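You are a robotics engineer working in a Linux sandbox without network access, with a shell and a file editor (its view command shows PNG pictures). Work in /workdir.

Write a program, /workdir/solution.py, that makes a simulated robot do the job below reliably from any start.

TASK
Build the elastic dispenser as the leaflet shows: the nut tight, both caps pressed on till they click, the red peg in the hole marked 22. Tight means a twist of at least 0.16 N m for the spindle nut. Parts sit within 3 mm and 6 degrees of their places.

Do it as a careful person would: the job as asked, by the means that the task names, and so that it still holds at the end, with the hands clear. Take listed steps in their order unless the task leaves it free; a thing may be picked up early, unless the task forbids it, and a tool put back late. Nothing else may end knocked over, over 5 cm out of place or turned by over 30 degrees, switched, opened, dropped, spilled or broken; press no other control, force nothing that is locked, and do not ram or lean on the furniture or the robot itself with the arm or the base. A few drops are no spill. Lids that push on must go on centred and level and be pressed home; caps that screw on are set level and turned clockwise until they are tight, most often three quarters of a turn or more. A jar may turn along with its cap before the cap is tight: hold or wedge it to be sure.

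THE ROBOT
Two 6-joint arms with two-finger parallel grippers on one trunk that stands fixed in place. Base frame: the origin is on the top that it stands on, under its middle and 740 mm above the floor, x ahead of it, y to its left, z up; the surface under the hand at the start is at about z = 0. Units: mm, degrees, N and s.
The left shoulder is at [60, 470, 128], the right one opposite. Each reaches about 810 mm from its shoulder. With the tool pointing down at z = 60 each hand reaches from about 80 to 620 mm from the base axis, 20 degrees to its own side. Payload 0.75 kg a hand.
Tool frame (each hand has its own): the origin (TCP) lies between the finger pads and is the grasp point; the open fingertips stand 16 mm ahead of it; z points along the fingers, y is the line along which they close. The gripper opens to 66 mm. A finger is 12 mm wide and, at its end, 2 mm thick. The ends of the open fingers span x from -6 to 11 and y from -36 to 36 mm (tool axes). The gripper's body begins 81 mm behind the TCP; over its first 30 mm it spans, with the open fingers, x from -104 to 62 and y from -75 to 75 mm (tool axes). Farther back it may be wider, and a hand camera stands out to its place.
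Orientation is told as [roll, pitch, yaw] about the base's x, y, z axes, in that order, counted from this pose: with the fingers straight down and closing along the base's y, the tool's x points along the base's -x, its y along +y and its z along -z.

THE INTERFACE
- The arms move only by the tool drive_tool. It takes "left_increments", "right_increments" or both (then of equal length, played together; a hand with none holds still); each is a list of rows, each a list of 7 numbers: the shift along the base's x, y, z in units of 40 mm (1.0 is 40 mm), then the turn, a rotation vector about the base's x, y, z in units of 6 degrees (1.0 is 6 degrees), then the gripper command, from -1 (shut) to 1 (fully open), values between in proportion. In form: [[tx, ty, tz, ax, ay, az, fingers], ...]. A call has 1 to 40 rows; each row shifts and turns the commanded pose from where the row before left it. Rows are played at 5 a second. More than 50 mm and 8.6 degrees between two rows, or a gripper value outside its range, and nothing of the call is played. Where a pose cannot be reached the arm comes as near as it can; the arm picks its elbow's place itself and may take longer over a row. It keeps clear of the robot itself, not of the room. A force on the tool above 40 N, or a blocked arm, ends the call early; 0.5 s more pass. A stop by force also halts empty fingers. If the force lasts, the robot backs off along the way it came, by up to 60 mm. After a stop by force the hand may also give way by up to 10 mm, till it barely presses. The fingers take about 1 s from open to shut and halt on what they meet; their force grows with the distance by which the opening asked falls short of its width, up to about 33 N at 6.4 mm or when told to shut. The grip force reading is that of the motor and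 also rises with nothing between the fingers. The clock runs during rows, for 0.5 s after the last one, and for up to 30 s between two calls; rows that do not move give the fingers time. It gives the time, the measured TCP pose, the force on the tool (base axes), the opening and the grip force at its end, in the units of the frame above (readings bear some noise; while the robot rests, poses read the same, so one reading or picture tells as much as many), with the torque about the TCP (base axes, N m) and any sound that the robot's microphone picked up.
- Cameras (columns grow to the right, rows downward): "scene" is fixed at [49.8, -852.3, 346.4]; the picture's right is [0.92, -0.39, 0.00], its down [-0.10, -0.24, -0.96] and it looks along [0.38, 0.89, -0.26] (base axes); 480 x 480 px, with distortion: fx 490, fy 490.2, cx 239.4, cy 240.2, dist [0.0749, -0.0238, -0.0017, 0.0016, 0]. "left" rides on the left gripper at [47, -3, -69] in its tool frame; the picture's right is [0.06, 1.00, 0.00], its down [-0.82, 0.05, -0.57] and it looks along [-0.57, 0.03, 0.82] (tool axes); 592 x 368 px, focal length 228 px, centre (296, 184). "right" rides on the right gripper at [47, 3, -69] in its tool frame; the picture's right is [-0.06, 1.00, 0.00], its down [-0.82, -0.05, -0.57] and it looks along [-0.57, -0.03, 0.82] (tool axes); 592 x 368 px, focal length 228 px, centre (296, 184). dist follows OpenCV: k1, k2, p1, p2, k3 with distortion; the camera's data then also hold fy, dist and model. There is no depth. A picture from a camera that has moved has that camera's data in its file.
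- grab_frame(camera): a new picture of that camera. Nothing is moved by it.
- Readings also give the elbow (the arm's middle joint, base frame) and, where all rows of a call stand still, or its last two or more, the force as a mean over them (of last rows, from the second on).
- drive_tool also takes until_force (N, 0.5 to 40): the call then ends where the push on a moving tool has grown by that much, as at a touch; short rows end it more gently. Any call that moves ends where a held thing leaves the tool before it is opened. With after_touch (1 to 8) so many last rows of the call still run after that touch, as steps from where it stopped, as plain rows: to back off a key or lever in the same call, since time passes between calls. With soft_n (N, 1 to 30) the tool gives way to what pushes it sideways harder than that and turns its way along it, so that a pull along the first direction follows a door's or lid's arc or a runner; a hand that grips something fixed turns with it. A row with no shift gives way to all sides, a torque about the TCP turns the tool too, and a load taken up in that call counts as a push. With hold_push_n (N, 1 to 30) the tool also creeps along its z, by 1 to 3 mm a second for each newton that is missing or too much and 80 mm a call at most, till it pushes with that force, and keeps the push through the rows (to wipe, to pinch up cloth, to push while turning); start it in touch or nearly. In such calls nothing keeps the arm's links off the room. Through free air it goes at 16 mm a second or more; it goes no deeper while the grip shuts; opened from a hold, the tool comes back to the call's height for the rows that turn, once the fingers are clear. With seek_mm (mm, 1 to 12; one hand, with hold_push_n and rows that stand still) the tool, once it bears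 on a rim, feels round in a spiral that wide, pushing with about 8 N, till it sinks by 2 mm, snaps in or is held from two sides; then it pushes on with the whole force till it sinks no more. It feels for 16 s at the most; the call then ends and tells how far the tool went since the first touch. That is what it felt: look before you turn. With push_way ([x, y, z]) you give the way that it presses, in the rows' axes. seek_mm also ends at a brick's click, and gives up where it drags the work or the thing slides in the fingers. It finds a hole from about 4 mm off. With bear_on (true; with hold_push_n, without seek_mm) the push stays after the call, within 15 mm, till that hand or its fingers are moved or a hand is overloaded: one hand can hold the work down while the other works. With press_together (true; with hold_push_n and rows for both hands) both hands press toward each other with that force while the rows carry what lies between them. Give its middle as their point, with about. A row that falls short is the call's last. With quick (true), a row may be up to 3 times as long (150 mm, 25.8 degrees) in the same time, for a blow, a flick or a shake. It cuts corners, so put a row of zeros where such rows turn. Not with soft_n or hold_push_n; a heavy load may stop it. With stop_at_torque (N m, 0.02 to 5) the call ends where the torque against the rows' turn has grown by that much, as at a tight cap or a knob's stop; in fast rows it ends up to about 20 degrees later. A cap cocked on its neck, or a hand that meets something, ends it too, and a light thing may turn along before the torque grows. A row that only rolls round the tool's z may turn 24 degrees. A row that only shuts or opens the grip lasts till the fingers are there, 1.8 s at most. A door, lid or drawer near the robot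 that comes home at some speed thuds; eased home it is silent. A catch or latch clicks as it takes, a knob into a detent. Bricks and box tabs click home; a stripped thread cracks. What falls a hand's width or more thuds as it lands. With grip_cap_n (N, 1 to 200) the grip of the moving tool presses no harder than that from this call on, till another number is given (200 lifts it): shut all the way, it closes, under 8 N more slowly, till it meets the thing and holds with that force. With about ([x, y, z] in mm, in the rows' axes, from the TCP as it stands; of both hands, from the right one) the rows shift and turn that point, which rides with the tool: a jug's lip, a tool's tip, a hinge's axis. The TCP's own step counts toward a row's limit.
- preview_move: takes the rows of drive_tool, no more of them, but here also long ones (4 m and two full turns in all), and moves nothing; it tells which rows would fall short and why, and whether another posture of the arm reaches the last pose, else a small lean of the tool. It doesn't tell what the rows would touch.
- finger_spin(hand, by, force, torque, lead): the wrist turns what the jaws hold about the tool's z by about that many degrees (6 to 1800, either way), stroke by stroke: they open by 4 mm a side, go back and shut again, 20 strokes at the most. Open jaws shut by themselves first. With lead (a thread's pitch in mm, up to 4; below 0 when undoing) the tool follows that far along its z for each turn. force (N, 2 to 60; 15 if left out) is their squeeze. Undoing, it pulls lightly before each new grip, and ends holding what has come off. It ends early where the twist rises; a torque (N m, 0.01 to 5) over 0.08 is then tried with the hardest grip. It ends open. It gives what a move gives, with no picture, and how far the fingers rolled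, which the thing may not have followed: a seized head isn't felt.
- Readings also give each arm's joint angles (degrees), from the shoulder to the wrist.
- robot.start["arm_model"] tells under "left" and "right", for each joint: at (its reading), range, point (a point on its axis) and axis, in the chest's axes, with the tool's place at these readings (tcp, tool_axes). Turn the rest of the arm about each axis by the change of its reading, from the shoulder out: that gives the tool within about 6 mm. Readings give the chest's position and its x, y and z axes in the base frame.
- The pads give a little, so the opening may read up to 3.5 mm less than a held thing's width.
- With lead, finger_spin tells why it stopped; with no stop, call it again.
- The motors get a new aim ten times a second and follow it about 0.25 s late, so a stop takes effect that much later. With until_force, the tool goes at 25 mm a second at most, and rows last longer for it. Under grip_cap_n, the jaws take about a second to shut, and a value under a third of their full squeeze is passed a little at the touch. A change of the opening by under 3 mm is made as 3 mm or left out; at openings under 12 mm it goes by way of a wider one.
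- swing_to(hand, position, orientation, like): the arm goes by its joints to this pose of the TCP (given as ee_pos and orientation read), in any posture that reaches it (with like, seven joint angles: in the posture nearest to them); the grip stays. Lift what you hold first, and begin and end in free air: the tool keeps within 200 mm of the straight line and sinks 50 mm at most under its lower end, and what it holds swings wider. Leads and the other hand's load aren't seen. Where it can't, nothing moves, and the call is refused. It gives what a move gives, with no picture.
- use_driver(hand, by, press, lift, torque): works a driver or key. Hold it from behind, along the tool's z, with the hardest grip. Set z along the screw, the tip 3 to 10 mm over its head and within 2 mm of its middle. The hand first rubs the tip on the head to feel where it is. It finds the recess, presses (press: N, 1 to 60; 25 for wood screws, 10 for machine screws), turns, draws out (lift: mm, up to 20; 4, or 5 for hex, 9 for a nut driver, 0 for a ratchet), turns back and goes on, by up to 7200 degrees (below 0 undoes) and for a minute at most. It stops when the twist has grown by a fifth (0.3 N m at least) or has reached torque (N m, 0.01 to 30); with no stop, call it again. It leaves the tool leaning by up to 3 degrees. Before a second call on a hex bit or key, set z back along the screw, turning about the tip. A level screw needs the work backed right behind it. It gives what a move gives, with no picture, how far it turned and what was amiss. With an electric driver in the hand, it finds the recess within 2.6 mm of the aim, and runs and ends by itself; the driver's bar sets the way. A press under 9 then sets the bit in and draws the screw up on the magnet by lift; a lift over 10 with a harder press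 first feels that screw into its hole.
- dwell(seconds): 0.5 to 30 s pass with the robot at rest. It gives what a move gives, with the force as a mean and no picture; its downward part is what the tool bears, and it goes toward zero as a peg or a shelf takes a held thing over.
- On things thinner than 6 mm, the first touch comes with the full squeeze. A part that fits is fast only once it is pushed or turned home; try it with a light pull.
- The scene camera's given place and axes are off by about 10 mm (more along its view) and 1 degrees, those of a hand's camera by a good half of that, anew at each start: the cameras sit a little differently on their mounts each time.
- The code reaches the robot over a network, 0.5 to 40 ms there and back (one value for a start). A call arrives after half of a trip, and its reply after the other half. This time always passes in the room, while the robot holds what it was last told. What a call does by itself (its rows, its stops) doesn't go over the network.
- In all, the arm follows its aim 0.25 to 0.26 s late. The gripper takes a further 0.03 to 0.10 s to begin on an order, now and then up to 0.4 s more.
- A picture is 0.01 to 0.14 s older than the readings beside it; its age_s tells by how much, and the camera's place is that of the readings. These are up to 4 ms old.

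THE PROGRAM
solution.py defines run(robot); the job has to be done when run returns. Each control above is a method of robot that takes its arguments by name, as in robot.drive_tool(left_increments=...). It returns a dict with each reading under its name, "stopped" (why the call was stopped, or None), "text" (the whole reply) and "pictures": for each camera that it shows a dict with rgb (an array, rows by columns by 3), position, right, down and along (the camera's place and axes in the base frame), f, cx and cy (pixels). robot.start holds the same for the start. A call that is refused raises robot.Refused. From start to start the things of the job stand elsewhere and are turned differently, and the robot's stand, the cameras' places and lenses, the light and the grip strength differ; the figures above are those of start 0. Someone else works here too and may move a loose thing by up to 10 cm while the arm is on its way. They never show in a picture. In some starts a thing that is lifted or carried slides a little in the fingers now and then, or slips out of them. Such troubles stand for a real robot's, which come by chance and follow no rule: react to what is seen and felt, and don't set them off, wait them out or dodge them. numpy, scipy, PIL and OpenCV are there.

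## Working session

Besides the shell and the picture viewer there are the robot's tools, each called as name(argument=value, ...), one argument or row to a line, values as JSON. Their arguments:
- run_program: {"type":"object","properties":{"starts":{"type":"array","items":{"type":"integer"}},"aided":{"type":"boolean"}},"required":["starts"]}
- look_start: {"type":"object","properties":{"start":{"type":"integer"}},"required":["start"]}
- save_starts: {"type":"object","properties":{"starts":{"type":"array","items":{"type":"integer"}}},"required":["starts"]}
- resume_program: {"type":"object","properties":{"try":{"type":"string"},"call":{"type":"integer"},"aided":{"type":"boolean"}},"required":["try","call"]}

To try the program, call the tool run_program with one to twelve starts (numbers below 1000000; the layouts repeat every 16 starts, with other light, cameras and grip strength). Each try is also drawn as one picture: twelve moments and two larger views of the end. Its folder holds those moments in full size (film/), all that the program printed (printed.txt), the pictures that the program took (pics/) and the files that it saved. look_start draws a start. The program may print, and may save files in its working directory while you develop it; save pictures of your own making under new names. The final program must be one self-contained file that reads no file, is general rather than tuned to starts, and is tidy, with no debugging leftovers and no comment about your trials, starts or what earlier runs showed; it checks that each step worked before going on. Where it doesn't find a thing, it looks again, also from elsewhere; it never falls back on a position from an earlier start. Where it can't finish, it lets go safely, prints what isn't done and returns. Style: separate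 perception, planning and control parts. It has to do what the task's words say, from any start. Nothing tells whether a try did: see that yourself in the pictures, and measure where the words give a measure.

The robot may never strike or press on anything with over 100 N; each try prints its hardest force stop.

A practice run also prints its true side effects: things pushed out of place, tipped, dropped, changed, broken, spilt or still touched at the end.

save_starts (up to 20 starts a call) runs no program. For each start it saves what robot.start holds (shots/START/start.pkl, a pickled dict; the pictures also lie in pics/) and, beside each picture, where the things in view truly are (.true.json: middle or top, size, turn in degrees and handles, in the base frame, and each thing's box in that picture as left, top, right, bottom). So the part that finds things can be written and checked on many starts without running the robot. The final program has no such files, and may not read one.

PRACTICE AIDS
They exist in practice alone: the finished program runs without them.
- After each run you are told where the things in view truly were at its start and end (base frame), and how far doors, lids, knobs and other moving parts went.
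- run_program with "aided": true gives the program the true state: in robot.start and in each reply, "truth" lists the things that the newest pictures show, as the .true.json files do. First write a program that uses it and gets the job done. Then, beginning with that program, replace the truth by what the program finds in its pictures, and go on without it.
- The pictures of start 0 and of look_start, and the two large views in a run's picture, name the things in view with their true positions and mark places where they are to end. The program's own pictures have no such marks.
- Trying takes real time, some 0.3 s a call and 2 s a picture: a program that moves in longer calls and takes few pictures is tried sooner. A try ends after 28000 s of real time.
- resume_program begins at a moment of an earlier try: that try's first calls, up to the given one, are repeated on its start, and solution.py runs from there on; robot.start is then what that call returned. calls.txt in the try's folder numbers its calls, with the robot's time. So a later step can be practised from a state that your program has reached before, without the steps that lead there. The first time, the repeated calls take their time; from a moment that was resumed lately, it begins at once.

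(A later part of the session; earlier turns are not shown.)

run_program(
  starts=[215,220,221,222,223,224,225,226,227,228,229,231],
)

```text
start 215: the program ran to its end; ended at 1496 s after 799 calls; force stops 0; side effects: none; picture: runs/034_start215/film.png
truly, at the start (base frame, mm): dispenser base middle [329.0, 16.0, 49.0], turned 91.0 degrees; brake washer middle [480.0, 161.0, 23.0], turned -88.0 degrees; reel turntable middle [233.0, 268.0, 33.0], turned 111.0 degrees; elastic roll middle [382.0, 358.0, 29.0], turned 20.0 degrees; reel cover middle [446.0, -299.0, 22.0], turned -151.0 degrees; guide roller middle [402.0, 213.0, 24.0], turned 45.0 degrees; guide roller middle [485.0, 243.0, 24.0], turned -84.0 degrees; guide roller middle [526.0, -23.0, 24.0], turned 20.0 degrees; bridge plate middle [260.0, -239.0, 27.0], turned -88.0 degrees; length peg middle [533.0, -179.0, 30.0], turned -162.0 degrees; spindle nut middle [350.0, -180.0, 20.0], turned -88.0 degrees; pin cap middle [348.0, -336.0, 21.0], turned -95.0 degrees; pin cap middle [310.0, -315.0, 21.0], turned -131.0 degrees; dispenser kit board middle [471.0, 25.0, 14.0], turned -88.0 degrees; dispenser leaflet middle [654.0, 33.0, 145.0], turned -88.0 degrees; teal scrunchie middle [235.0, -408.0, 14.0], its own corners [[222.0, -383.0, 15.0], [211.0, -425.0, 13.0], [255.0, -428.0, 13.0], [248.0, -382.0, 14.0]], 71% lying open
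truly, at the end (base frame, mm): dispenser base middle [329.0, 17.0, 49.0], turned 91.0 degrees; reel turntable middle [313.0, -74.0, 52.0], turned 44.0 degrees; elastic roll middle [313.0, -75.0, 53.0], turned -68.0 degrees; reel cover middle [313.0, -74.0, 59.0], turned -106.0 degrees; guide roller middle [316.0, 61.0, 38.0], turned 25.0 degrees; guide roller middle [294.0, 91.0, 38.0], turned -148.0 degrees; bridge plate middle [305.0, 90.0, 53.0], turned 91.0 degrees; length peg middle [380.0, 102.0, 45.0], turned -171.0 degrees; spindle nut middle [314.0, -74.0, 83.0], turned -58.0 degrees; pin cap middle [315.0, 121.0, 65.0], turned -73.0 degrees; pin cap middle [316.0, 61.0, 65.0], turned -39.0 degrees; teal scrunchie middle [235.0, -408.0, 14.0], its own corners [[222.0, -383.0, 15.0], [211.0, -425.0, 13.0], [255.0, -428.0, 13.0], [248.0, -382.0, 14.0]], 71% lying open; brown hair claw middle [235.0, -492.0, 19.0], turned -82.0 degrees; small dish middle [235.0, -450.0, 5.0], turned -90.0 degrees; red scrunchie middle [360.0, 464.0, 14.0], its own corners [[337.0, 480.0, 14.0], [340.0, 444.0, 13.0], [384.0, 446.0, 13.0], [383.0, 480.0, 14.0]], 71% lying open; pink hair claw middle [360.0, 546.0, 19.0], turned -90.0 degrees
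END left 0

start 220: the program ran to its end; ended at 1614 s after 880 calls; force stops 0; side effects: none; picture: runs/034_start220/film.png
truly, at the start (base frame, mm): dispenser base middle [360.0, 30.0, 49.0], turned -90.0 degrees; brake washer middle [500.0, 165.0, 23.0], turned -90.0 degrees; reel turntable middle [190.0, 269.0, 32.0], turned -71.0 degrees; elastic roll middle [458.0, 362.0, 29.0], turned 96.0 degrees; reel cover middle [481.0, -298.0, 22.0], turned -49.0 degrees; guide roller middle [461.0, 18.0, 24.0], turned 102.0 degrees; guide roller middle [476.0, -173.0, 24.0], turned 138.0 degrees; guide roller middle [526.0, -99.0, 24.0], turned 85.0 degrees; bridge plate middle [263.0, -225.0, 27.0], turned -90.0 degrees; length peg middle [483.0, 95.0, 30.0], turned -157.0 degrees; spindle nut middle [362.0, -210.0, 20.0], turned 84.0 degrees; pin cap middle [364.0, -351.0, 9.0], turned -7.0 degrees; pin cap middle [332.0, -324.0, 21.0], turned -84.0 degrees; dispenser kit board middle [485.0, 30.0, 14.0], turned -90.0 degrees; teal scrunchie middle [235.0, -408.0, 14.0], its own corners [[222.0, -383.0, 15.0], [211.0, -425.0, 13.0], [255.0, -428.0, 13.0], [248.0, -382.0, 14.0]], 71% lying open; dispenser leaflet middle [669.0, 30.0, 145.0], turned -90.0 degrees
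truly, at the end (base frame, mm): dispenser base middle [358.0, 31.0, 49.0], turned -89.0 degrees; reel turntable middle [376.0, 121.0, 52.0], turned 31.0 degrees; elastic roll middle [375.0, 121.0, 53.0], turned -14.0 degrees; reel cover middle [376.0, 121.0, 59.0], turned -44.0 degrees; guide roller middle [371.0, -14.0, 38.0], turned 72.0 degrees; guide roller middle [372.0, -74.0, 38.0], turned 149.0 degrees; guide roller middle [393.0, -43.0, 38.0], turned 176.0 degrees; bridge plate middle [382.0, -44.0, 53.0], turned -89.0 degrees; length peg middle [306.0, -54.0, 45.0], turned 174.0 degrees; spindle nut middle [375.0, 121.0, 83.0], turned 90.0 degrees; pin cap middle [372.0, -74.0, 65.0], turned -33.0 degrees; pin cap middle [371.0, -14.0, 66.0], turned -63.0 degrees; teal scrunchie middle [235.0, -408.0, 14.0], its own corners [[222.0, -383.0, 15.0], [211.0, -425.0, 13.0], [255.0, -428.0, 13.0], [248.0, -382.0, 14.0]], 71% lying open; brown hair claw middle [235.0, -492.0, 19.0], turned -82.0 degrees; small dish middle [235.0, -450.0, 5.0], turned -90.0 degrees; red scrunchie middle [360.0, 464.0, 14.0], its own corners [[337.0, 480.0, 14.0], [340.0, 444.0, 13.0], [384.0, 446.0, 13.0], [383.0, 480.0, 14.0]], 71% lying open
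bridge plate: the right arm was stopped: stopped in row 6 (right hand): the held thing left the tool; the commanded pose is now the measured one
END left 0

start 221: the program ran to its end; ended at 1570 s after 851 calls; force stops 0; side effects: none; picture: runs/034_start221/film.png
truly, at the start (base frame, mm): dispenser base middle [360.0, -20.0, 49.0], turned -90.0 degrees; brake washer middle [500.0, 115.0, 23.0], turned -90.0 degrees; reel turntable middle [248.0, 246.0, 33.0], turned 145.0 degrees; elastic roll middle [443.0, 326.0, 29.0], turned 91.0 degrees; reel cover middle [527.0, -336.0, 22.0], turned 83.0 degrees; guide roller middle [490.0, -75.0, 24.0], turned 130.0 degrees; guide roller middle [481.0, -25.0, 24.0], turned 5.0 degrees; guide roller middle [536.0, 47.0, 24.0], turned -19.0 degrees; bridge plate middle [263.0, -275.0, 27.0], turned -90.0 degrees; length peg middle [449.0, -225.0, 30.0], turned -43.0 degrees; spindle nut middle [343.0, -226.0, 20.0], turned -90.0 degrees; pin cap middle [336.0, -287.0, 21.0], turned 115.0 degrees; pin cap middle [322.0, -321.0, 21.0], turned -38.0 degrees; dispenser kit board middle [485.0, -20.0, 14.0], turned -90.0 degrees; teal scrunchie middle [235.0, -458.0, 14.0], its own corners [[222.0, -433.0, 15.0], [211.0, -475.0, 13.0], [255.0, -478.0, 13.0], [248.0, -432.0, 14.0]], 71% lying open; dispenser leaflet middle [669.0, -20.0, 145.0], turned -90.0 degrees
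truly, at the end (base frame, mm): dispenser base middle [359.0, -20.0, 49.0], turned -90.0 degrees; reel turntable middle [377.0, 71.0, 52.0], turned 152.0 degrees; elastic roll middle [375.0, 71.0, 53.0], turned 61.0 degrees; reel cover middle [375.0, 71.0, 59.0], turned 172.0 degrees; guide roller middle [394.0, -95.0, 38.0], turned 169.0 degrees; guide roller middle [371.0, -64.0, 38.0], turned 54.0 degrees; guide roller middle [372.0, -125.0, 38.0], turned -62.0 degrees; bridge plate middle [382.0, -95.0, 53.0], turned -90.0 degrees; length peg middle [307.0, -105.0, 45.0], turned -13.0 degrees; spindle nut middle [377.0, 71.0, 83.0], turned -128.0 degrees; pin cap middle [372.0, -65.0, 65.0], turned 130.0 degrees; pin cap middle [372.0, -125.0, 65.0], turned -18.0 degrees; teal scrunchie middle [235.0, -458.0, 14.0], its own corners [[222.0, -433.0, 15.0], [211.0, -475.0, 13.0], [255.0, -478.0, 13.0], [248.0, -432.0, 14.0]], 71% lying open; small dish middle [235.0, -500.0, 5.0], turned -90.0 degrees; brown hair claw middle [235.0, -542.0, 19.0], turned -82.0 degrees; red scrunchie middle [360.0, 414.0, 14.0], its own corners [[337.0, 430.0, 14.0], [340.0, 394.0, 13.0], [384.0, 396.0, 13.0], [383.0, 430.0, 14.0]], 71% lying open
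guide roller: the guide roller is not where it was
END left 0

start 222: the program ran to its end; ended at 1526 s after 866 calls; force stops 0; side effects: none; picture: runs/034_start222/film.png
truly, at the start (base frame, mm): dispenser base middle [360.0, 30.0, 49.0], turned -90.0 degrees; brake washer middle [500.0, 165.0, 23.0], turned -90.0 degrees; reel turntable middle [249.0, 367.0, 33.0], turned -122.0 degrees; elastic roll middle [399.0, 306.0, 29.0], turned 14.0 degrees; reel cover middle [439.0, -287.0, 22.0], turned 172.0 degrees; guide roller middle [500.0, 95.0, 24.0], turned -90.0 degrees; guide roller middle [483.0, 20.0, 24.0], turned 92.0 degrees; guide roller middle [508.0, -46.0, 24.0], turned 12.0 degrees; bridge plate middle [263.0, -225.0, 27.0], turned -90.0 degrees; length peg middle [460.0, -149.0, 30.0], turned -12.0 degrees; spindle nut middle [355.0, -170.0, 20.0], turned -90.0 degrees; pin cap middle [309.0, -266.0, 21.0], turned -109.0 degrees; pin cap middle [345.0, -266.0, 21.0], turned 43.0 degrees; dispenser kit board middle [485.0, 30.0, 14.0], turned -90.0 degrees; teal scrunchie middle [235.0, -408.0, 14.0], its own corners [[222.0, -383.0, 15.0], [211.0, -425.0, 13.0], [255.0, -428.0, 13.0], [248.0, -382.0, 14.0]], 71% lying open; small dish middle [235.0, -450.0, 5.0], turned -90.0 degrees
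truly, at the end (base frame, mm): dispenser base middle [357.0, 32.0, 49.0], turned -89.0 degrees; reel turntable middle [372.0, 123.0, 52.0], turned -141.0 degrees; elastic roll middle [373.0, 124.0, 53.0], turned -6.0 degrees; reel cover middle [373.0, 124.0, 59.0], turned 163.0 degrees; guide roller middle [371.0, -72.0, 38.0], turned -92.0 degrees; guide roller middle [370.0, -13.0, 38.0], turned 85.0 degrees; guide roller middle [392.0, -43.0, 38.0], turned 34.0 degrees; bridge plate middle [381.0, -43.0, 53.0], turned -89.0 degrees; length peg middle [306.0, -54.0, 45.0], turned 10.0 degrees; spindle nut middle [373.0, 122.0, 83.0], turned -96.0 degrees; pin cap middle [371.0, -73.0, 65.0], turned -127.0 degrees; pin cap middle [370.0, -13.0, 65.0], turned 64.0 degrees; teal scrunchie middle [235.0, -408.0, 14.0], its own corners [[222.0, -383.0, 15.0], [211.0, -425.0, 13.0], [255.0, -428.0, 13.0], [248.0, -382.0, 14.0]], 71% lying open; small dish middle [235.0, -450.0, 5.0], turned -90.0 degrees; brown hair claw middle [235.0, -492.0, 19.0], turned -82.0 degrees; red scrunchie middle [360.0, 464.0, 14.0], its own corners [[337.0, 480.0, 14.0], [340.0, 444.0, 13.0], [384.0, 446.0, 13.0], [383.0, 480.0, 14.0]], 71% lying open
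END left 0

start 223: the program ran to its end; ended at 1475 s after 816 calls; force stops 0; side effects: none; picture: runs/034_start223/film.png
truly, at the start (base frame, mm): dispenser base middle [356.0, -30.0, 49.0], turned -91.0 degrees; brake washer middle [499.0, 102.0, 23.0], turned -91.0 degrees; reel turntable middle [279.0, 270.0, 33.0], turned -79.0 degrees; elastic roll middle [416.0, 261.0, 29.0], turned -80.0 degrees; reel cover middle [431.0, -320.0, 22.0], turned 91.0 degrees; guide roller middle [413.0, 147.0, 24.0], turned 89.0 degrees; guide roller middle [401.0, -225.0, 24.0], turned -26.0 degrees; guide roller middle [522.0, -126.0, 24.0], turned -7.0 degrees; bridge plate middle [253.0, -282.0, 27.0], turned -91.0 degrees; length peg middle [494.0, -233.0, 30.0], turned 17.0 degrees; spindle nut middle [326.0, -279.0, 20.0], turned 33.0 degrees; pin cap middle [315.0, -400.0, 9.0], turned 37.0 degrees; pin cap middle [325.0, -365.0, 21.0], turned -18.0 degrees; dispenser kit board middle [481.0, -32.0, 14.0], turned -91.0 degrees; teal scrunchie middle [235.0, -458.0, 14.0], its own corners [[222.0, -433.0, 15.0], [211.0, -475.0, 13.0], [255.0, -478.0, 13.0], [248.0, -432.0, 14.0]], 71% lying open; small dish middle [235.0, -500.0, 5.0], turned -90.0 degrees
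truly, at the end (base frame, mm): dispenser base middle [352.0, -28.0, 49.0], turned -90.0 degrees; reel turntable middle [370.0, 62.0, 52.0], turned -158.0 degrees; elastic roll middle [370.0, 63.0, 53.0], turned -101.0 degrees; reel cover middle [371.0, 64.0, 59.0], turned 179.0 degrees; guide roller middle [364.0, -133.0, 38.0], turned 118.0 degrees; guide roller middle [364.0, -73.0, 38.0], turned 23.0 degrees; bridge plate middle [375.0, -102.0, 53.0], turned -90.0 degrees; length peg middle [299.0, -113.0, 45.0], turned 56.0 degrees; spindle nut middle [370.0, 62.0, 83.0], turned -13.0 degrees; pin cap middle [365.0, -133.0, 66.0], turned -4.0 degrees; pin cap middle [364.0, -73.0, 66.0], turned 11.0 degrees; teal scrunchie middle [235.0, -458.0, 14.0], its own corners [[222.0, -433.0, 15.0], [211.0, -475.0, 13.0], [255.0, -478.0, 13.0], [248.0, -432.0, 14.0]], 71% lying open; small dish middle [235.0, -500.0, 5.0], turned -90.0 degrees; brown hair claw middle [235.0, -542.0, 19.0], turned -82.0 degrees; red scrunchie middle [360.0, 414.0, 14.0], its own corners [[337.0, 430.0, 14.0], [340.0, 394.0, 13.0], [384.0, 396.0, 13.0], [383.0, 430.0, 14.0]], 71% lying open; pink hair claw middle [360.0, 496.0, 19.0], turned -90.0 degrees
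END left 0

start 224: the program ran to its end; ended at 1547 s after 859 calls; force stops 0; side effects: none; picture: runs/034_start224/film.png
truly, at the start (base frame, mm): dispenser base middle [354.0, 21.0, 49.0], turned -90.0 degrees; brake washer middle [494.0, 156.0, 23.0], turned -90.0 degrees; reel turntable middle [203.0, 261.0, 33.0], turned 77.0 degrees; elastic roll middle [498.0, 324.0, 29.0], turned -114.0 degrees; reel cover middle [456.0, -335.0, 22.0], turned 14.0 degrees; guide roller middle [486.0, -175.0, 24.0], turned -4.0 degrees; guide roller middle [426.0, 208.0, 24.0], turned -87.0 degrees; guide roller middle [478.0, -132.0, 24.0], turned -94.0 degrees; bridge plate middle [255.0, -233.0, 27.0], turned -90.0 degrees; length peg middle [529.0, 70.0, 30.0], turned -141.0 degrees; spindle nut middle [378.0, -206.0, 20.0], turned -179.0 degrees; pin cap middle [312.0, -338.0, 21.0], turned 111.0 degrees; pin cap middle [320.0, -242.0, 21.0], turned -32.0 degrees; dispenser kit board middle [479.0, 21.0, 14.0], turned -90.0 degrees; red scrunchie middle [360.0, 464.0, 14.0], its own corners [[337.0, 480.0, 14.0], [340.0, 444.0, 13.0], [384.0, 446.0, 13.0], [383.0, 480.0, 14.0]], 71% lying open; ribbon reel middle [450.0, 464.0, 15.0], turned -90.0 degrees
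truly, at the end (base frame, mm): dispenser base middle [354.0, 21.0, 49.0], turned -90.0 degrees; reel turntable middle [372.0, 111.0, 52.0], turned 87.0 degrees; elastic roll middle [372.0, 111.0, 53.0], turned -144.0 degrees; reel cover middle [371.0, 112.0, 59.0], turned 12.0 degrees; guide roller middle [387.0, -54.0, 38.0], turned 35.0 degrees; guide roller middle [365.0, -84.0, 38.0], turned -137.0 degrees; guide roller middle [366.0, -24.0, 38.0], turned -67.0 degrees; bridge plate middle [376.0, -55.0, 53.0], turned -91.0 degrees; length peg middle [301.0, -63.0, 45.0], turned -179.0 degrees; spindle nut middle [372.0, 111.0, 83.0], turned 178.0 degrees; pin cap middle [365.0, -84.0, 65.0], turned 131.0 degrees; pin cap middle [365.0, -24.0, 66.0], turned -21.0 degrees; teal scrunchie middle [235.0, -408.0, 14.0], its own corners [[222.0, -383.0, 15.0], [211.0, -425.0, 13.0], [255.0, -428.0, 13.0], [248.0, -382.0, 14.0]], 71% lying open; small dish middle [235.0, -450.0, 5.0], turned -90.0 degrees; brown hair claw middle [235.0, -492.0, 19.0], turned -82.0 degrees; order tray middle [405.0, 505.0, 6.0], turned -90.0 degrees
END left 0

start 225: the program ran to its end; ended at 1873 s after 958 calls; force stops 0; side effects: none; picture: runs/034_start225/film.png
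truly, at the start (base frame, mm): dispenser base middle [360.0, 30.0, 49.0], turned -90.0 degrees; brake washer middle [500.0, 165.0, 23.0], turned -90.0 degrees; reel turntable middle [279.0, 351.0, 33.0], turned 108.0 degrees; elastic roll middle [472.0, 273.0, 29.0], turned -7.0 degrees; reel cover middle [460.0, -206.0, 22.0], turned 8.0 degrees; guide roller middle [493.0, -65.0, 24.0], turned -23.0 degrees; guide roller middle [517.0, -115.0, 24.0], turned -6.0 degrees; guide roller middle [500.0, -21.0, 24.0], turned -90.0 degrees; bridge plate middle [263.0, -225.0, 27.0], turned -90.0 degrees; length peg middle [462.0, 65.0, 30.0], turned 77.0 degrees; spindle nut middle [355.0, -170.0, 20.0], turned -90.0 degrees; pin cap middle [374.0, -302.0, 21.0], turned 61.0 degrees; pin cap middle [371.0, -365.0, 9.0], turned 57.0 degrees; dispenser kit board middle [485.0, 30.0, 14.0], turned -90.0 degrees; teal scrunchie middle [235.0, -408.0, 14.0], its own corners [[222.0, -383.0, 15.0], [211.0, -425.0, 13.0], [255.0, -428.0, 13.0], [248.0, -382.0, 14.0]], 71% lying open; small dish middle [235.0, -450.0, 5.0], turned -90.0 degrees
truly, at the end (base frame, mm): dispenser base middle [360.0, 30.0, 49.0], turned -90.0 degrees; reel turntable middle [379.0, 119.0, 52.0], turned 88.0 degrees; elastic roll middle [379.0, 121.0, 53.0], turned -50.0 degrees; reel cover middle [378.0, 121.0, 59.0], turned -4.0 degrees; guide roller middle [395.0, -45.0, 38.0], turned -22.0 degrees; guide roller middle [372.0, -75.0, 38.0], turned -60.0 degrees; guide roller middle [373.0, -15.0, 38.0], turned -141.0 degrees; bridge plate middle [384.0, -45.0, 53.0], turned -90.0 degrees; length peg middle [308.0, -55.0, 45.0], turned 87.0 degrees; spindle nut middle [379.0, 120.0, 83.0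], turned -82.0 degrees; pin cap middle [372.0, -15.0, 66.0], turned 90.0 degrees; pin cap middle [372.0, -75.0, 65.0], turned -131.0 degrees; teal scrunchie middle [235.0, -408.0, 14.0], its own corners [[222.0, -383.0, 15.0], [211.0, -425.0, 13.0], [255.0, -428.0, 13.0], [248.0, -382.0, 14.0]], 71% lying open; small dish middle [235.0, -450.0, 5.0], turned -90.0 degrees; brown hair claw middle [235.0, -492.0, 19.0], turned -82.0 degrees; red scrunchie middle [360.0, 464.0, 14.0], its own corners [[337.0, 480.0, 14.0], [340.0, 444.0, 13.0], [384.0, 446.0, 13.0], [383.0, 480.0, 14.0]], 71% lying open
elastic roll: the left arm was stopped: stopped in row 15 (left hand): the held thing left the tool; the commanded pose is now the measured one
elastic roll: the elastic roll is not where it was
END left 0

start 226: the program ran to its end; ended at 1444 s after 780 calls; force stops 0; side effects: none; picture: runs/034_start226/film.png
truly, at the start (base frame, mm): dispenser base middle [352.0, -3.0, 49.0], turned -87.0 degrees; brake washer middle [500.0, 115.0, 23.0], turned -90.0 degrees; reel turntable middle [286.0, 284.0, 33.0], turned -73.0 degrees; elastic roll middle [484.0, 290.0, 29.0], turned 161.0 degrees; reel cover middle [457.0, -320.0, 22.0], turned -74.0 degrees; guide roller middle [508.0, 24.0, 24.0], turned 83.0 degrees; guide roller middle [510.0, -27.0, 24.0], turned 31.0 degrees; guide roller middle [461.0, -95.0, 24.0], turned -70.0 degrees; bridge plate middle [263.0, -275.0, 27.0], turned -90.0 degrees; length peg middle [463.0, -213.0, 30.0], turned 13.0 degrees; spindle nut middle [330.0, -279.0, 20.0], turned 76.0 degrees; pin cap middle [364.0, -347.0, 21.0], turned 119.0 degrees; pin cap middle [328.0, -403.0, 9.0], turned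 119.0 degrees; dispenser kit board middle [485.0, -20.0, 14.0], turned -90.0 degrees; dispenser leaflet middle [669.0, -20.0, 145.0], turned -90.0 degrees; teal scrunchie middle [235.0, -458.0, 14.0], its own corners [[223.0, -433.0, 15.0], [211.0, -475.0, 13.0], [255.0, -478.0, 13.0], [248.0, -432.0, 14.0]], 71% lying open
truly, at the end (base frame, mm): dispenser base middle [351.0, -2.0, 49.0], turned -87.0 degrees; reel turntable middle [365.0, 88.0, 52.0], turned -171.0 degrees; elastic roll middle [364.0, 89.0, 53.0], turned 134.0 degrees; reel cover middle [364.0, 90.0, 59.0], turned 18.0 degrees; guide roller middle [368.0, -107.0, 38.0], turned 33.0 degrees; guide roller middle [389.0, -76.0, 38.0], turned -68.0 degrees; guide roller middle [366.0, -46.0, 38.0], turned -31.0 degrees; bridge plate middle [377.0, -76.0, 53.0], turned -87.0 degrees; length peg middle [303.0, -89.0, 45.0], turned 45.0 degrees; spindle nut middle [365.0, 89.0, 83.0], turned 115.0 degrees; pin cap middle [365.0, -46.0, 65.0], turned 151.0 degrees; pin cap middle [368.0, -106.0, 65.0], turned 120.0 degrees; teal scrunchie middle [235.0, -458.0, 14.0], its own corners [[223.0, -433.0, 15.0], [211.0, -475.0, 13.0], [255.0, -478.0, 13.0], [248.0, -432.0, 14.0]], 71% lying open; small dish middle [235.0, -500.0, 5.0], turned -90.0 degrees; brown hair claw middle [235.0, -542.0, 19.0], turned -82.0 degrees; red scrunchie middle [360.0, 414.0, 14.0], its own corners [[337.0, 430.0, 14.0], [340.0, 394.0, 13.0], [384.0, 397.0, 13.0], [383.0, 430.0, 14.0]], 71% lying open
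END left 0

start 227: the program ran to its end; ended at 1498 s after 821 calls; force stops 0; side effects: none; picture: runs/034_start227/film.png
truly, at the start (base frame, mm): dispenser base middle [360.0, 80.0, 49.0], turned -90.0 degrees; brake washer middle [500.0, 215.0, 23.0], turned -90.0 degrees; reel turntable middle [180.0, 309.0, 30.0], turned -109.0 degrees; elastic roll middle [414.0, 422.0, 29.0], turned 4.0 degrees; reel cover middle [476.0, -252.0, 22.0], turned -25.0 degrees; guide roller middle [468.0, 268.0, 24.0], turned 159.0 degrees; guide roller middle [409.0, 296.0, 24.0], turned 36.0 degrees; guide roller middle [532.0, 49.0, 24.0], turned 163.0 degrees; bridge plate middle [263.0, -175.0, 27.0], turned -90.0 degrees; length peg middle [457.0, 169.0, 30.0], turned 113.0 degrees; spindle nut middle [323.0, -302.0, 8.0], turned -170.0 degrees; pin cap middle [348.0, -131.0, 21.0], turned 21.0 degrees; pin cap middle [383.0, -227.0, 21.0], turned -113.0 degrees; dispenser kit board middle [485.0, 80.0, 14.0], turned -90.0 degrees; red scrunchie middle [360.0, 514.0, 14.0], its own corners [[337.0, 530.0, 14.0], [340.0, 494.0, 13.0], [384.0, 496.0, 13.0], [383.0, 530.0, 14.0]], 71% lying open; ribbon reel middle [450.0, 514.0, 15.0], turned -90.0 degrees
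truly, at the end (base frame, mm): dispenser base middle [357.0, 81.0, 49.0], turned -89.0 degrees; reel turntable middle [373.0, 172.0, 52.0], turned 13.0 degrees; reel cover middle [372.0, 172.0, 59.0], turned -23.0 degrees; guide roller middle [371.0, -24.0, 38.0], turned -31.0 degrees; guide roller middle [370.0, 36.0, 38.0], turned 144.0 degrees; bridge plate middle [381.0, 7.0, 53.0], turned -89.0 degrees; length peg middle [306.0, -5.0, 45.0], turned 94.0 degrees; spindle nut middle [373.0, 172.0, 83.0], turned 156.0 degrees; pin cap middle [370.0, 37.0, 65.0], turned 33.0 degrees; pin cap middle [371.0, -23.0, 65.0], turned -96.0 degrees; brown hair claw middle [235.0, -442.0, 19.0], turned -82.0 degrees; teal scrunchie middle [235.0, -358.0, 14.0], its own corners [[222.0, -333.0, 15.0], [211.0, -375.0, 13.0], [255.0, -378.0, 13.0], [248.0, -332.0, 14.0]], 71% lying open; small dish middle [235.0, -400.0, 5.0], turned -90.0 degrees; red scrunchie middle [360.0, 514.0, 14.0], its own corners [[337.0, 530.0, 14.0], [340.0, 494.0, 13.0], [384.0, 496.0, 13.0], [383.0, 530.0, 14.0]], 71% lying open; pink hair claw middle [360.0, 596.0, 19.0], turned -90.0 degrees; order tray middle [405.0, 555.0, 6.0], turned -90.0 degrees
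END left 0

start 228: the program ran to its end; ended at 1956 s after 978 calls; force stops 0; side effects: none; picture: runs/034_start228/film.png
truly, at the start (base frame, mm): dispenser base middle [336.0, 47.0, 49.0], turned -73.0 degrees; brake washer middle [500.0, 165.0, 23.0], turned -90.0 degrees; reel turntable middle [259.0, 317.0, 33.0], turned -118.0 degrees; elastic roll middle [492.0, 343.0, 29.0], turned 41.0 degrees; reel cover middle [503.0, -275.0, 22.0], turned 143.0 degrees; guide roller middle [432.0, -151.0, 24.0], turned 39.0 degrees; guide roller middle [500.0, 37.0, 24.0], turned -90.0 degrees; guide roller middle [504.0, -132.0, 24.0], turned -173.0 degrees; bridge plate middle [263.0, -225.0, 27.0], turned -90.0 degrees; length peg middle [483.0, 109.0, 30.0], turned -52.0 degrees; spindle nut middle [371.0, -329.0, 20.0], turned 57.0 degrees; pin cap middle [312.0, -360.0, 9.0], turned 146.0 degrees; pin cap middle [362.0, -230.0, 21.0], turned -166.0 degrees; dispenser kit board middle [485.0, 30.0, 14.0], turned -90.0 degrees; red scrunchie middle [360.0, 464.0, 14.0], its own corners [[337.0, 480.0, 14.0], [340.0, 444.0, 13.0], [384.0, 446.0, 13.0], [383.0, 480.0, 14.0]], 71% lying open; ribbon reel middle [450.0, 464.0, 15.0], turned -90.0 degrees
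truly, at the end (base frame, mm): dispenser base middle [336.0, 47.0, 49.0], turned -72.0 degrees; reel turntable middle [326.0, 138.0, 52.0], turned -19.0 degrees; elastic roll middle [326.0, 138.0, 53.0], turned 10.0 degrees; reel cover middle [326.0, 138.0, 59.0], turned 141.0 degrees; guide roller middle [361.0, 8.0, 38.0], turned -113.0 degrees; guide roller middle [379.0, -50.0, 38.0], turned 175.0 degrees; bridge plate middle [380.0, -18.0, 53.0], turned -73.0 degrees; length peg middle [311.0, -50.0, 45.0], turned -73.0 degrees; spindle nut middle [326.0, 138.0, 83.0], turned 22.0 degrees; pin cap middle [379.0, -50.0, 65.0], turned 144.0 degrees; pin cap middle [361.0, 8.0, 65.0], turned -137.0 degrees; teal scrunchie middle [235.0, -408.0, 14.0], its own corners [[222.0, -383.0, 15.0], [211.0, -425.0, 13.0], [255.0, -428.0, 13.0], [248.0, -382.0, 14.0]], 71% lying open; small dish middle [235.0, -450.0, 5.0], turned -90.0 degrees; brown hair claw middle [235.0, -492.0, 19.0], turned -82.0 degrees; red scrunchie middle [360.0, 464.0, 14.0], its own corners [[337.0, 480.0, 14.0], [340.0, 444.0, 13.0], [384.0, 446.0, 13.0], [383.0, 480.0, 14.0]], 71% lying open; order tray middle [405.0, 505.0, 6.0], turned -90.0 degrees
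guide roller: the guide roller is not where it was
pin cap: the pin cap could not be held level
END left 0

start 229: the program ran to its end; ended at 1870 s after 1083 calls; force stops 0; side effects: none; picture: runs/034_start229/film.png
truly, at the start (base frame, mm): dispenser base middle [347.0, -75.0, 49.0], turned -90.0 degrees; brake washer middle [485.0, 61.0, 23.0], turned -90.0 degrees; reel turntable middle [255.0, 162.0, 33.0], turned -99.0 degrees; elastic roll middle [413.0, 208.0, 29.0], turned 101.0 degrees; reel cover middle [496.0, -398.0, 22.0], turned -114.0 degrees; guide roller middle [498.0, -35.0, 24.0], turned -100.0 degrees; guide roller middle [445.0, -257.0, 24.0], turned -110.0 degrees; guide roller middle [521.0, -159.0, 24.0], turned -122.0 degrees; bridge plate middle [252.0, -331.0, 27.0], turned -90.0 degrees; length peg middle [452.0, -99.0, 30.0], turned 152.0 degrees; spindle nut middle [358.0, -450.0, 10.0], turned -25.0 degrees; pin cap middle [314.0, -331.0, 21.0], turned 146.0 degrees; pin cap middle [301.0, -422.0, 21.0], turned 163.0 degrees; dispenser kit board middle [472.0, -74.0, 14.0], turned -90.0 degrees; teal scrunchie middle [235.0, -508.0, 14.0], its own corners [[222.0, -483.0, 15.0], [211.0, -525.0, 13.0], [255.0, -528.0, 13.0], [248.0, -482.0, 14.0]], 71% lying open; dispenser leaflet middle [655.0, -72.0, 145.0], turned -90.0 degrees
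truly, at the end (base frame, mm): dispenser base middle [346.0, -73.0, 49.0], turned -89.0 degrees; reel turntable middle [362.0, 17.0, 52.0], turned 61.0 degrees; elastic roll middle [361.0, 17.0, 53.0], turned -166.0 degrees; reel cover middle [360.0, 16.0, 59.0], turned 39.0 degrees; guide roller middle [359.0, -177.0, 38.0], turned -100.0 degrees; guide roller middle [358.0, -117.0, 38.0], turned -60.0 degrees; bridge plate middle [369.0, -147.0, 53.0], turned -89.0 degrees; length peg middle [294.0, -158.0, 45.0], turned 163.0 degrees; spindle nut middle [362.0, 18.0, 83.0], turned 132.0 degrees; pin cap middle [358.0, -118.0, 65.0], turned 166.0 degrees; pin cap middle [359.0, -177.0, 66.0], turned -166.0 degrees; teal scrunchie middle [235.0, -508.0, 14.0], its own corners [[222.0, -483.0, 15.0], [211.0, -525.0, 13.0], [255.0, -528.0, 13.0], [248.0, -482.0, 14.0]], 71% lying open; red scrunchie middle [360.0, 364.0, 14.0], its own corners [[337.0, 380.0, 14.0], [340.0, 344.0, 13.0], [384.0, 346.0, 13.0], [383.0, 380.0, 14.0]], 71% lying open; small dish middle [235.0, -550.0, 5.0], turned -90.0 degrees; pink hair claw middle [360.0, 446.0, 19.0], turned -90.0 degrees; brown hair claw middle [235.0, -592.0, 19.0], turned -82.0 degrees
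pin cap: the pin cap is not down on its seat
pin cap: the pin cap is not down on its seat
pin cap: the pin cap is not down on its seat
pin cap: the pin cap is not down on its seat
END left 0

start 231: the program ran to its end; ended at 1574 s after 843 calls; force stops 0; side effects: none; picture: runs/034_start231/film.png
truly, at the start (base frame, mm): dispenser base middle [329.0, 16.0, 49.0], turned 91.0 degrees; brake washer middle [480.0, 161.0, 23.0], turned -88.0 degrees; reel turntable middle [233.0, 268.0, 33.0], turned 111.0 degrees; elastic roll middle [382.0, 358.0, 29.0], turned 20.0 degrees; reel cover middle [446.0, -299.0, 22.0], turned -151.0 degrees; guide roller middle [402.0, 213.0, 24.0], turned 45.0 degrees; guide roller middle [485.0, 243.0, 24.0], turned -84.0 degrees; guide roller middle [526.0, -23.0, 24.0], turned 20.0 degrees; bridge plate middle [260.0, -239.0, 27.0], turned -88.0 degrees; length peg middle [533.0, -179.0, 30.0], turned -162.0 degrees; spindle nut middle [350.0, -180.0, 20.0], turned -88.0 degrees; pin cap middle [348.0, -336.0, 21.0], turned -95.0 degrees; pin cap middle [310.0, -315.0, 21.0], turned -131.0 degrees; dispenser kit board middle [471.0, 25.0, 14.0], turned -88.0 degrees; teal scrunchie middle [235.0, -408.0, 14.0], its own corners [[222.0, -383.0, 15.0], [211.0, -425.0, 13.0], [255.0, -428.0, 13.0], [248.0, -382.0, 14.0]], 71% lying open; dispenser leaflet middle [654.0, 33.0, 145.0], turned -88.0 degrees
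truly, at the end (base frame, mm): dispenser base middle [329.0, 16.0, 49.0], turned 91.0 degrees; reel turntable middle [314.0, -75.0, 52.0], turned 43.0 degrees; elastic roll middle [313.0, -75.0, 53.0], turned -28.0 degrees; reel cover middle [312.0, -75.0, 59.0], turned -110.0 degrees; guide roller middle [316.0, 61.0, 38.0], turned 24.0 degrees; bridge plate middle [304.0, 90.0, 53.0], turned 91.0 degrees; length peg middle [380.0, 102.0, 45.0], turned -170.0 degrees; spindle nut middle [313.0, -74.0, 83.0], turned -71.0 degrees; pin cap middle [316.0, 61.0, 65.0], turned -43.0 degrees; teal scrunchie middle [235.0, -408.0, 14.0], its own corners [[222.0, -383.0, 15.0], [211.0, -425.0, 13.0], [255.0, -428.0, 13.0], [248.0, -382.0, 14.0]], 71% lying open; brown hair claw middle [235.0, -492.0, 19.0], turned -82.0 degrees; small dish middle [235.0, -450.0, 5.0], turned -90.0 degrees; order tray middle [405.0, 505.0, 6.0], turned -90.0 degrees; ribbon reel middle [450.0, 464.0, 15.0], turned -90.0 degrees; hair pin tin middle [450.0, 546.0, 14.0], turned -90.0 degrees; satin scarf middle [483.0, -517.0, 19.0], its own corners [[441.0, -450.0, 0.0], [405.0, -584.0, 0.0], [609.0, -635.0, 5.0], [561.0, -406.0, 0.0]], 33% lying open
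guide roller: the guide roller is not where it was
END left 0
```

```bash
cd /workdir && export OMP_NUM_THREADS=1 OPENBLAS_NUM_THREADS=1; python tmp/sm.py 034 | grep -v TROUBLE | cut -c5-210; grep -v "  lower\|base\|  q6\|stock" runs/034_start229/dbg.txt | awk '/== pin cap/{f=1} f' | cut -c1-130 | head -75
```

```text
start215 twist [0.27, 0.24, 0.3] snaps 2 sounds set() miss 0 hov 13 relay 1 | minmerit seat 0.66 insp 0.81 above 0.83 fing 0.67 base 0.74 | h 0.4 F18 cpu 208
start220 twist [0.24, 0.27, 0.32] snaps 2 sounds set() miss 0 hov 14 relay 2 | minmerit seat 0.69 insp 0.78 above 0.83 fing 0.75 base 0.73 | h 0.3 F21 cpu 228
start221 twist [0.28, 0.27, 0.27] snaps 2 sounds set() miss 0 hov 15 relay 1 | minmerit seat 0.64 insp 0.84 above 0.85 fing 0.73 base 0.71 | h 0.3 F17 cpu 233
start222 twist [0.29, 0.26, 0.28] snaps 2 sounds set() miss 4 hov 15 relay 2 | minmerit seat 0.74 insp 0.86 above 0.88 fing 0.84 base 0.71 | h 1.1 F17 cpu 210
start223 twist [0.24, 0.27, 0.27] snaps 2 sounds set() miss 2 hov 13 relay 1 | minmerit seat 0.76 insp 0.86 above 0.82 fing 0.78 base 0.73 | h 1.0 F22 cpu 200
start224 twist [0.24, 0.27, 0.31] snaps 2 sounds set() miss 0 hov 13 relay 3 | minmerit seat 0.71 insp 0.89 above 0.85 fing 0.79 base 0.69 | h 0.1 F17 cpu 213
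start225 twist [0.23, 0.29, 0.27] snaps 2 sounds set() miss 0 hov 15 relay 4 | minmerit seat 0.64 insp 0.85 above 0.76 fing 0.71 base 0.77 | h 0.5 F22 cpu 374
start226 twist [0.24, 0.27, 0.3] snaps 2 sounds set() miss 0 hov 13 relay 0 | minmerit seat 0.75 insp 0.85 above 0.87 fing 0.80 base 0.76 | h 0.8 F19 cpu 195
start227 twist [0.22, 0.29, 0.34] snaps 2 sounds set() miss 0 hov 13 relay 2 | minmerit seat 0.57 insp 0.71 above 0.80 fing 0.75 base 0.63 | h -0.0 F17 cpu 215
start228 twist [0.25, 0.26, 0.3] snaps 2 sounds set() miss 0 hov 19 relay 4 | minmerit seat 0.69 insp 0.75 above 0.86 fing 0.68 base 0.67 | h 0.3 F23 cpu 406
start229 twist [0.23, 0.27, 0.3] snaps 2 sounds set() miss 0 hov 13 relay 0 | minmerit seat 0.62 insp 0.84 above 0.88 fing 0.80 base 0.75 | h 1.7 F20 cpu 238
start231 twist [0.21, 0.27, 0.35] snaps 2 sounds set() miss 0 hov 12 relay 1 | minmerit seat 0.60 insp 0.86 above 0.83 fing 0.74 base 0.78 | h 0.5 F17 cpu 230
694 == pin cap  clock 1195.0 cpu 156
698 inspect cap[ 314 -335   21]t0m0.95
698 plan right final True tilt 0 cost 2.1
701 above cap[ 314 -335   20]t0m0.88 moved [ 0.   0.1 -0. ] arm [ 0.7  0.2 27.5]
706 at grasp [-0.4 -0.   0.1]
707 width 13.7 force 32.7
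711   in fingers s0.93 n39 turn[-0.1  1.6 -0. ] shift[-0.8 -0.   1.2]
711 hover [ 1.2  0.3 20.9] lean 1.5 yaw -0.0
711 == hover pin cap  clock 1229.7 cpu 162
716 entered [ 0.5 -0.2  5.6] F[1. 0. 1.]
717 down [ 0.2 -0.5  0.6] F[0. 0. 2.]
718   in fingers s0.93 n38 turn[-0.  -2.2 -0. ] shift[ 0.4  0.1 -1.7]
724 seat cap[ 361 -123   66]t0m0.94 [-1.   0.1  1.7]
724 == fasten pin cap  clock 1252.9 cpu 165
727 touch right lean 0 cap[ 361 -123   66]t0m0.85 moved [ 0.   0.  -0.1] shift [0. 0. 0.]
734 == press pin cap  clock 1268.6 cpu 167
735   push [ 0.1 -0.1 -1.8] lean 0.1 F[ 1. -0.  0.] clicks 0
736   push [ 0.4  0.1 -2.1] lean 0.2 F[ 0. -1.  6.] clicks 0
737    !drive_tool None ['heard: snap']
737   push [ 0.1  0.  -3.3] lean 0.2 F[ 0.  0. 11.] clicks 1
744 seat cap[ 362 -123   67]t1m0.67 [-0.   0.3  2.8]
744 TROUBLE the pin cap is not down on its seat
777 seat cap[ 361 -123   67]t2m0.67 [-0.1  0.2  2.4]
777 == fasten pin cap  clock 1347.1 cpu 178
780 touch right lean 0 cap[ 361 -123   67]t1m0.89 moved [-0.4 -0.1 -0.3] shift [0. 0. 0.]
787 == press pin cap  clock 1362.1 cpu 179
788   push [ 0.4  0.4 -1.6] lean 0.2 F[0. 1. 1.] clicks 1
789   push [ 0.3  0.2 -2.7] lean 0.2 F[0. 1. 8.] clicks 1
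790   push [ 0.1  0.1 -2.7] lean 0.4 F[-1. -1.  6.] clicks 1
791   push [ 0.2  0.1 -2.8] lean 0.4 F[-1. -1. 12.] clicks 1
792   push [ 0.2  0.1 -2.8] lean 0.3 F[-2. -4. 12.] clicks 1
793   push [ 0.3  0.2 -2.8] lean 0.3 F[-4. -3. 16.] clicks 1
800 seat cap[ 361 -123   67]t1m0.73 [0.1 0.1 2.3]
800 TROUBLE the pin cap is not down on its seat
833 seat cap[ 361 -122   65]t0m0.91 [-1.2  0.1  0.7]
833 == fasten pin cap  clock 1446.9 cpu 193
836 touch right lean 0 cap[ 361 -122   65]t0m0.85 moved [-0.2  0.1 -0.3] shift [0. 0. 0.]
843 == press pin cap  clock 1463.3 cpu 194
844   push [-0.2  0.  -2. ] lean 0.0 F[1. 1. 7.] clicks 1
845   push [-0.2  0.1 -2. ] lean 0.0 F[-0. -0. 10.] clicks 1
846   push [-0.1  0.1 -2. ] lean 0.1 F[-2. -2. 13.] clicks 1
847   push [-0.   0.2 -2. ] lean 0.3 F[-2. -2. 15.] clicks 1
848   push [ 0.   0.3 -2.1] lean 0.5 F[-2. -4. 16.] clicks 1
849   push [ 0.1  0.4 -2.1] lean 0.7 F[-3. -4. 18.] clicks 1
856 seat cap[ 362 -123   67]t1m0.65 [-0.   0.4  2.6]
856 TROUBLE the pin cap is not down on its seat
889 seat cap[ 361 -123   68]t4m0.65 [ 0.1 -0.3  3.7]
889 == fasten pin cap  clock 1543.7 cpu 204
892 touch right lean 0 cap[ 361 -123   68]t4m0.67 moved [-0.6  0.8 -0.2] shift [0. 0. 0.]
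899 == press pin cap  clock 1558.6 cpu 205
900   push [-0.  -0.2 -2.8] lean 0.0 F[1. 0. 2.] clicks 1
901   push [-0.1  0.1 -5.2] lean 0.0 F[1. 1. 6.] clicks 1
902   push [ 0.   0.2 -5.3] lean 0.0 F[ 1.  0. 10.] clicks 1
903   push [ 0.   0.1 -5.3] lean 0.3 F[-0. -1. 11.] clicks 1
904   push [ 0.1  0.2 -5.3] lean 0.5 F[-1. -2. 14.] clicks 1
905   push [ 0.1  0.3 -5.3] lean 0.6 F[-3. -2. 14.] clicks 1
906   push [ 0.2  0.5 -5.4] lean 0.6 F[-2. -3. 16.] clicks 1
913 seat cap[ 362 -123   67]t1m0.62 [0.1 0.3 2.9]
913 TROUBLE the pin cap is not down on its seat
946 seat cap[ 361 -122   66]t0m0.83 [-1.4 -0.1  1.4]
946 == fasten pin cap  clock 1641.6 cpu 218
949 touch right lean 0 cap[ 361 -122   66]t0m0.92 moved [-0.2 -0.5 -0.2] shift [0. 0. 0.]
956 == press pin cap  clock 1657.6 cpu 219
957   push [ 0.5  0.7 -2.3] lean 0.1 F[ 0. -1.  5.] clicks 1
958   push [ 0.5  0.8 -2.3] lean 0.1 F[0. 0. 8.] clicks 1
959   push [ 0.6  0.9 -2.3] lean 0.3 F[-0. -1. 12.] clicks 1
960   push [ 0.6  0.9 -2.4] lean 0.4 F[ 0. -2. 12.] clicks 1
961   push [ 0.7  0.9 -2.4] lean 0.7 F[-1. -1. 15.] clicks 1
962   push [ 0.7  0.9 -2.4] lean 0.7 F[-2. -1. 14.] clicks 1
963   push [ 0.6  0.9 -2.4] lean 0.6 F[-1. -2. 16.] clicks 1
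964   push [ 0.7  0.9 -2.5] lean 0.6 F[-1. -2. 20.] clicks 1
971 seat cap[ 362 -123   67]t1m0.74 [-0.2  0.2  2.1]
971 == pin cap  clock 1679.5 cpu 220
975 inspect cap[ 301 -426   21]t0m0.93
975 plan right final True tilt 0 cost 2.1
```

```bash
cd /workdir && grep -v "  lower\|base\|  q6\|stock" runs/034_start228/dbg.txt | grep -B16 -A16 "held level" | cut -c1-130; grep "seat cap\|seat roller" runs/034_start231/dbg.txt
```

```text
769 at grasp [-0.4 -0.4 -0.3]
770 width 13.9 force 33.4
773   in fingers s0.82 n31 turn[ 0.4 -1.   0.4] shift[ 2.4  0.4 -3.7]
784 inspect cap[ 439 -195   18]t90m0.79
784 plan right final True tilt 45 cost 13.4
787 above cap[ 439 -195   18]t90m0.91 moved [-0.1 -0.1  0.2] arm [ 0.1  0.9 22.1]
791 at grasp [-0.7  0.1  0.1]
792 width 13.9 force 33.2
796   in fingers s0.90 n35 turn[ 0.1  9.3 -0. ] shift[ 0.3 -0.1  2.4]
796 hover [-2.6  1.4 19.4] lean 9.3 yaw 0.0
799   in fingers s0.93 n39 turn[-0.1 -8.6 -0.2] shift[-1.3  0.1 -2.4]
799 hover [ 3.1 -2.6 22.2] lean 8.9 yaw -0.0
802   in fingers s0.87 n34 turn[0.1 8.4 0.1] shift[ 1.2 -0.1  2.4]
802 hover [-2.7  1.2 19.4] lean 8.6 yaw 0.0
805   in fingers s0.93 n39 turn[ 0.  -8.7  0. ] shift[-1.2  0.  -2.6]
805 hover [ 2.3 -1.4 26.1] lean 8.9 yaw -0.0
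805 TROUBLE the pin cap could not be held level
808   in fingers s0.90 n38 turn[-0.  -0.4 -0.1] shift[-0.9 -0.  -0.5]
851 seat None None
855 inspect cap[ 439 -196   18]t90m0.75
855 plan right final True tilt 45 cost 13.6
858 above cap[ 439 -196   18]t90m0.91 moved [-0.2 -0.1  0.2] arm [-0.6 -0.3 21. ]
862 at grasp [-0.2  0.2 -0.2]
863 width 14.0 force 32.9
867   in fingers s0.87 n33 turn[0.1 9.6 0. ] shift[-1.3 -0.2  5. ]
867 hover [-1.4  2.4 16.5] lean 9.5 yaw 0.0
870   in fingers s0.93 n38 turn[-0.  -8.3  0. ] shift[-0.   0.1 -4.4]
870 hover [ 2.3 -2.3 25.4] lean 8.5 yaw -0.0
873   in fingers s0.93 n37 turn[-0.  -0.5 -0. ] shift[ 0.6  0.  -1.2]
873 hover [-1.8 -1.7 20.1] lean 0.3 yaw -0.0
873 == hover pin cap  clock 1772.5 cpu 389
879 entered [-0.  -0.4  2.4] F[-1. -1. -0.]
880 down [ 0.  -0.7  0.3] F[-1. -0.  1.]
504 seat roller[323  61  38]t1m1.12 [0.  0.3 0.1]
543 seat roller[300  91  38]t0m1.02 [-0.   0.2  0.2]
617 seat roller[322 121  38]t1m1.10 [-0.5 -0.   0.3]
684 seat cap[323  62  66]t0m0.93 [ 0.2 -0.3  1.5]
705 seat cap[324  62  64]t0m0.91 [ 0.1 -0.3 -0.2]
760 seat cap[322 122  66]t0m0.94 [-0.2 -0.4  1.6]
780 seat cap[322 122  65]t0m0.91 [ 0.1 -0.6  0.5]
```

```bash
cd /workdir && ls src tmp | head -150 && wc -l src/*.py
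```

```text
src:
00_head.py
10_geometry.py
15_kinematics.py
20_shapes.py
21_kit.py
22_hand.py
30_vision.py
32_calibration.py
40_parts.py
45_scene.py
50_planning.py
60_arm.py
70_job.py

tmp:
C.pkl
M.pkl
V.pkl
V2.pkl
__pycache__
a.txt
arm0.py
arm1.py
arm2.py
b.txt
b1.py
b2.py
b3.py
b4.py
b5.py
ba0.py
ba1.py
ba2.py
ba3.py
c1.py
c2.py
c3.py
c4.py
c5.py
c6.py
cfg.py
d1.py
d2.py
dbg.py
dev.py
drop.py
e1.py
e2.py
e3.py
e4.py
e5.py
e6.py
e7.py
e8.py
ed.py
fing0.py
fing1.py
fing2.py
fing3.py
id1.py
id1a.py
id2.py
id3.py
kv.py
kv2.py
m.png
m2.png
medians.pkl
mont.py
n1.py
o1
o1.txt
o2
o2.txt
p1.py
p2.py
p3.py
p4.py
pl1.py
pp.py
pv.py
r0.py
r1.py
r2.py
res.sh
rf.py
rf2.py
s1.py
s2.py
sag.py
sag2.py
sight_026_start101.pkl
sight_026_start102.pkl
sight_026_start103.pkl
sight_026_start105.pkl
sight_026_start113.pkl
sight_026_start115.pkl
sight_026_start124.pkl
sight_026_start130.pkl
sm.py
src_v1
src_v2
src_v3
src_v4
src_v5
src_v6
src_v7
sv.py
t1.py
t10.py
t11.py
t12.py
t13.py
t14.py
t15.py
t16.py
t17.py
t18.py
t19.py
t2.py
t20.py
t21.py
t22.py
t23.py
t24.py
t25.py
t26.py
t3.py
t4.py
t5.py
t6.py
t7.py
t8.py
t9.py
tr.sh
x_cal.py
x_data.py
x_log.py
x_noise.py
x_parts.py
    16 src/00_head.py
    91 src/10_geometry.py
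    56 src/15_kinematics.py
   143 src/20_shapes.py
    72 src/21_kit.py
    55 src/22_hand.py
   178 src/30_vision.py
   164 src/32_calibration.py
   194 src/40_parts.py
    89 src/45_scene.py
   331 src/50_planning.py
   177 src/60_arm.py
   518 src/70_job.py
  2084 total
```

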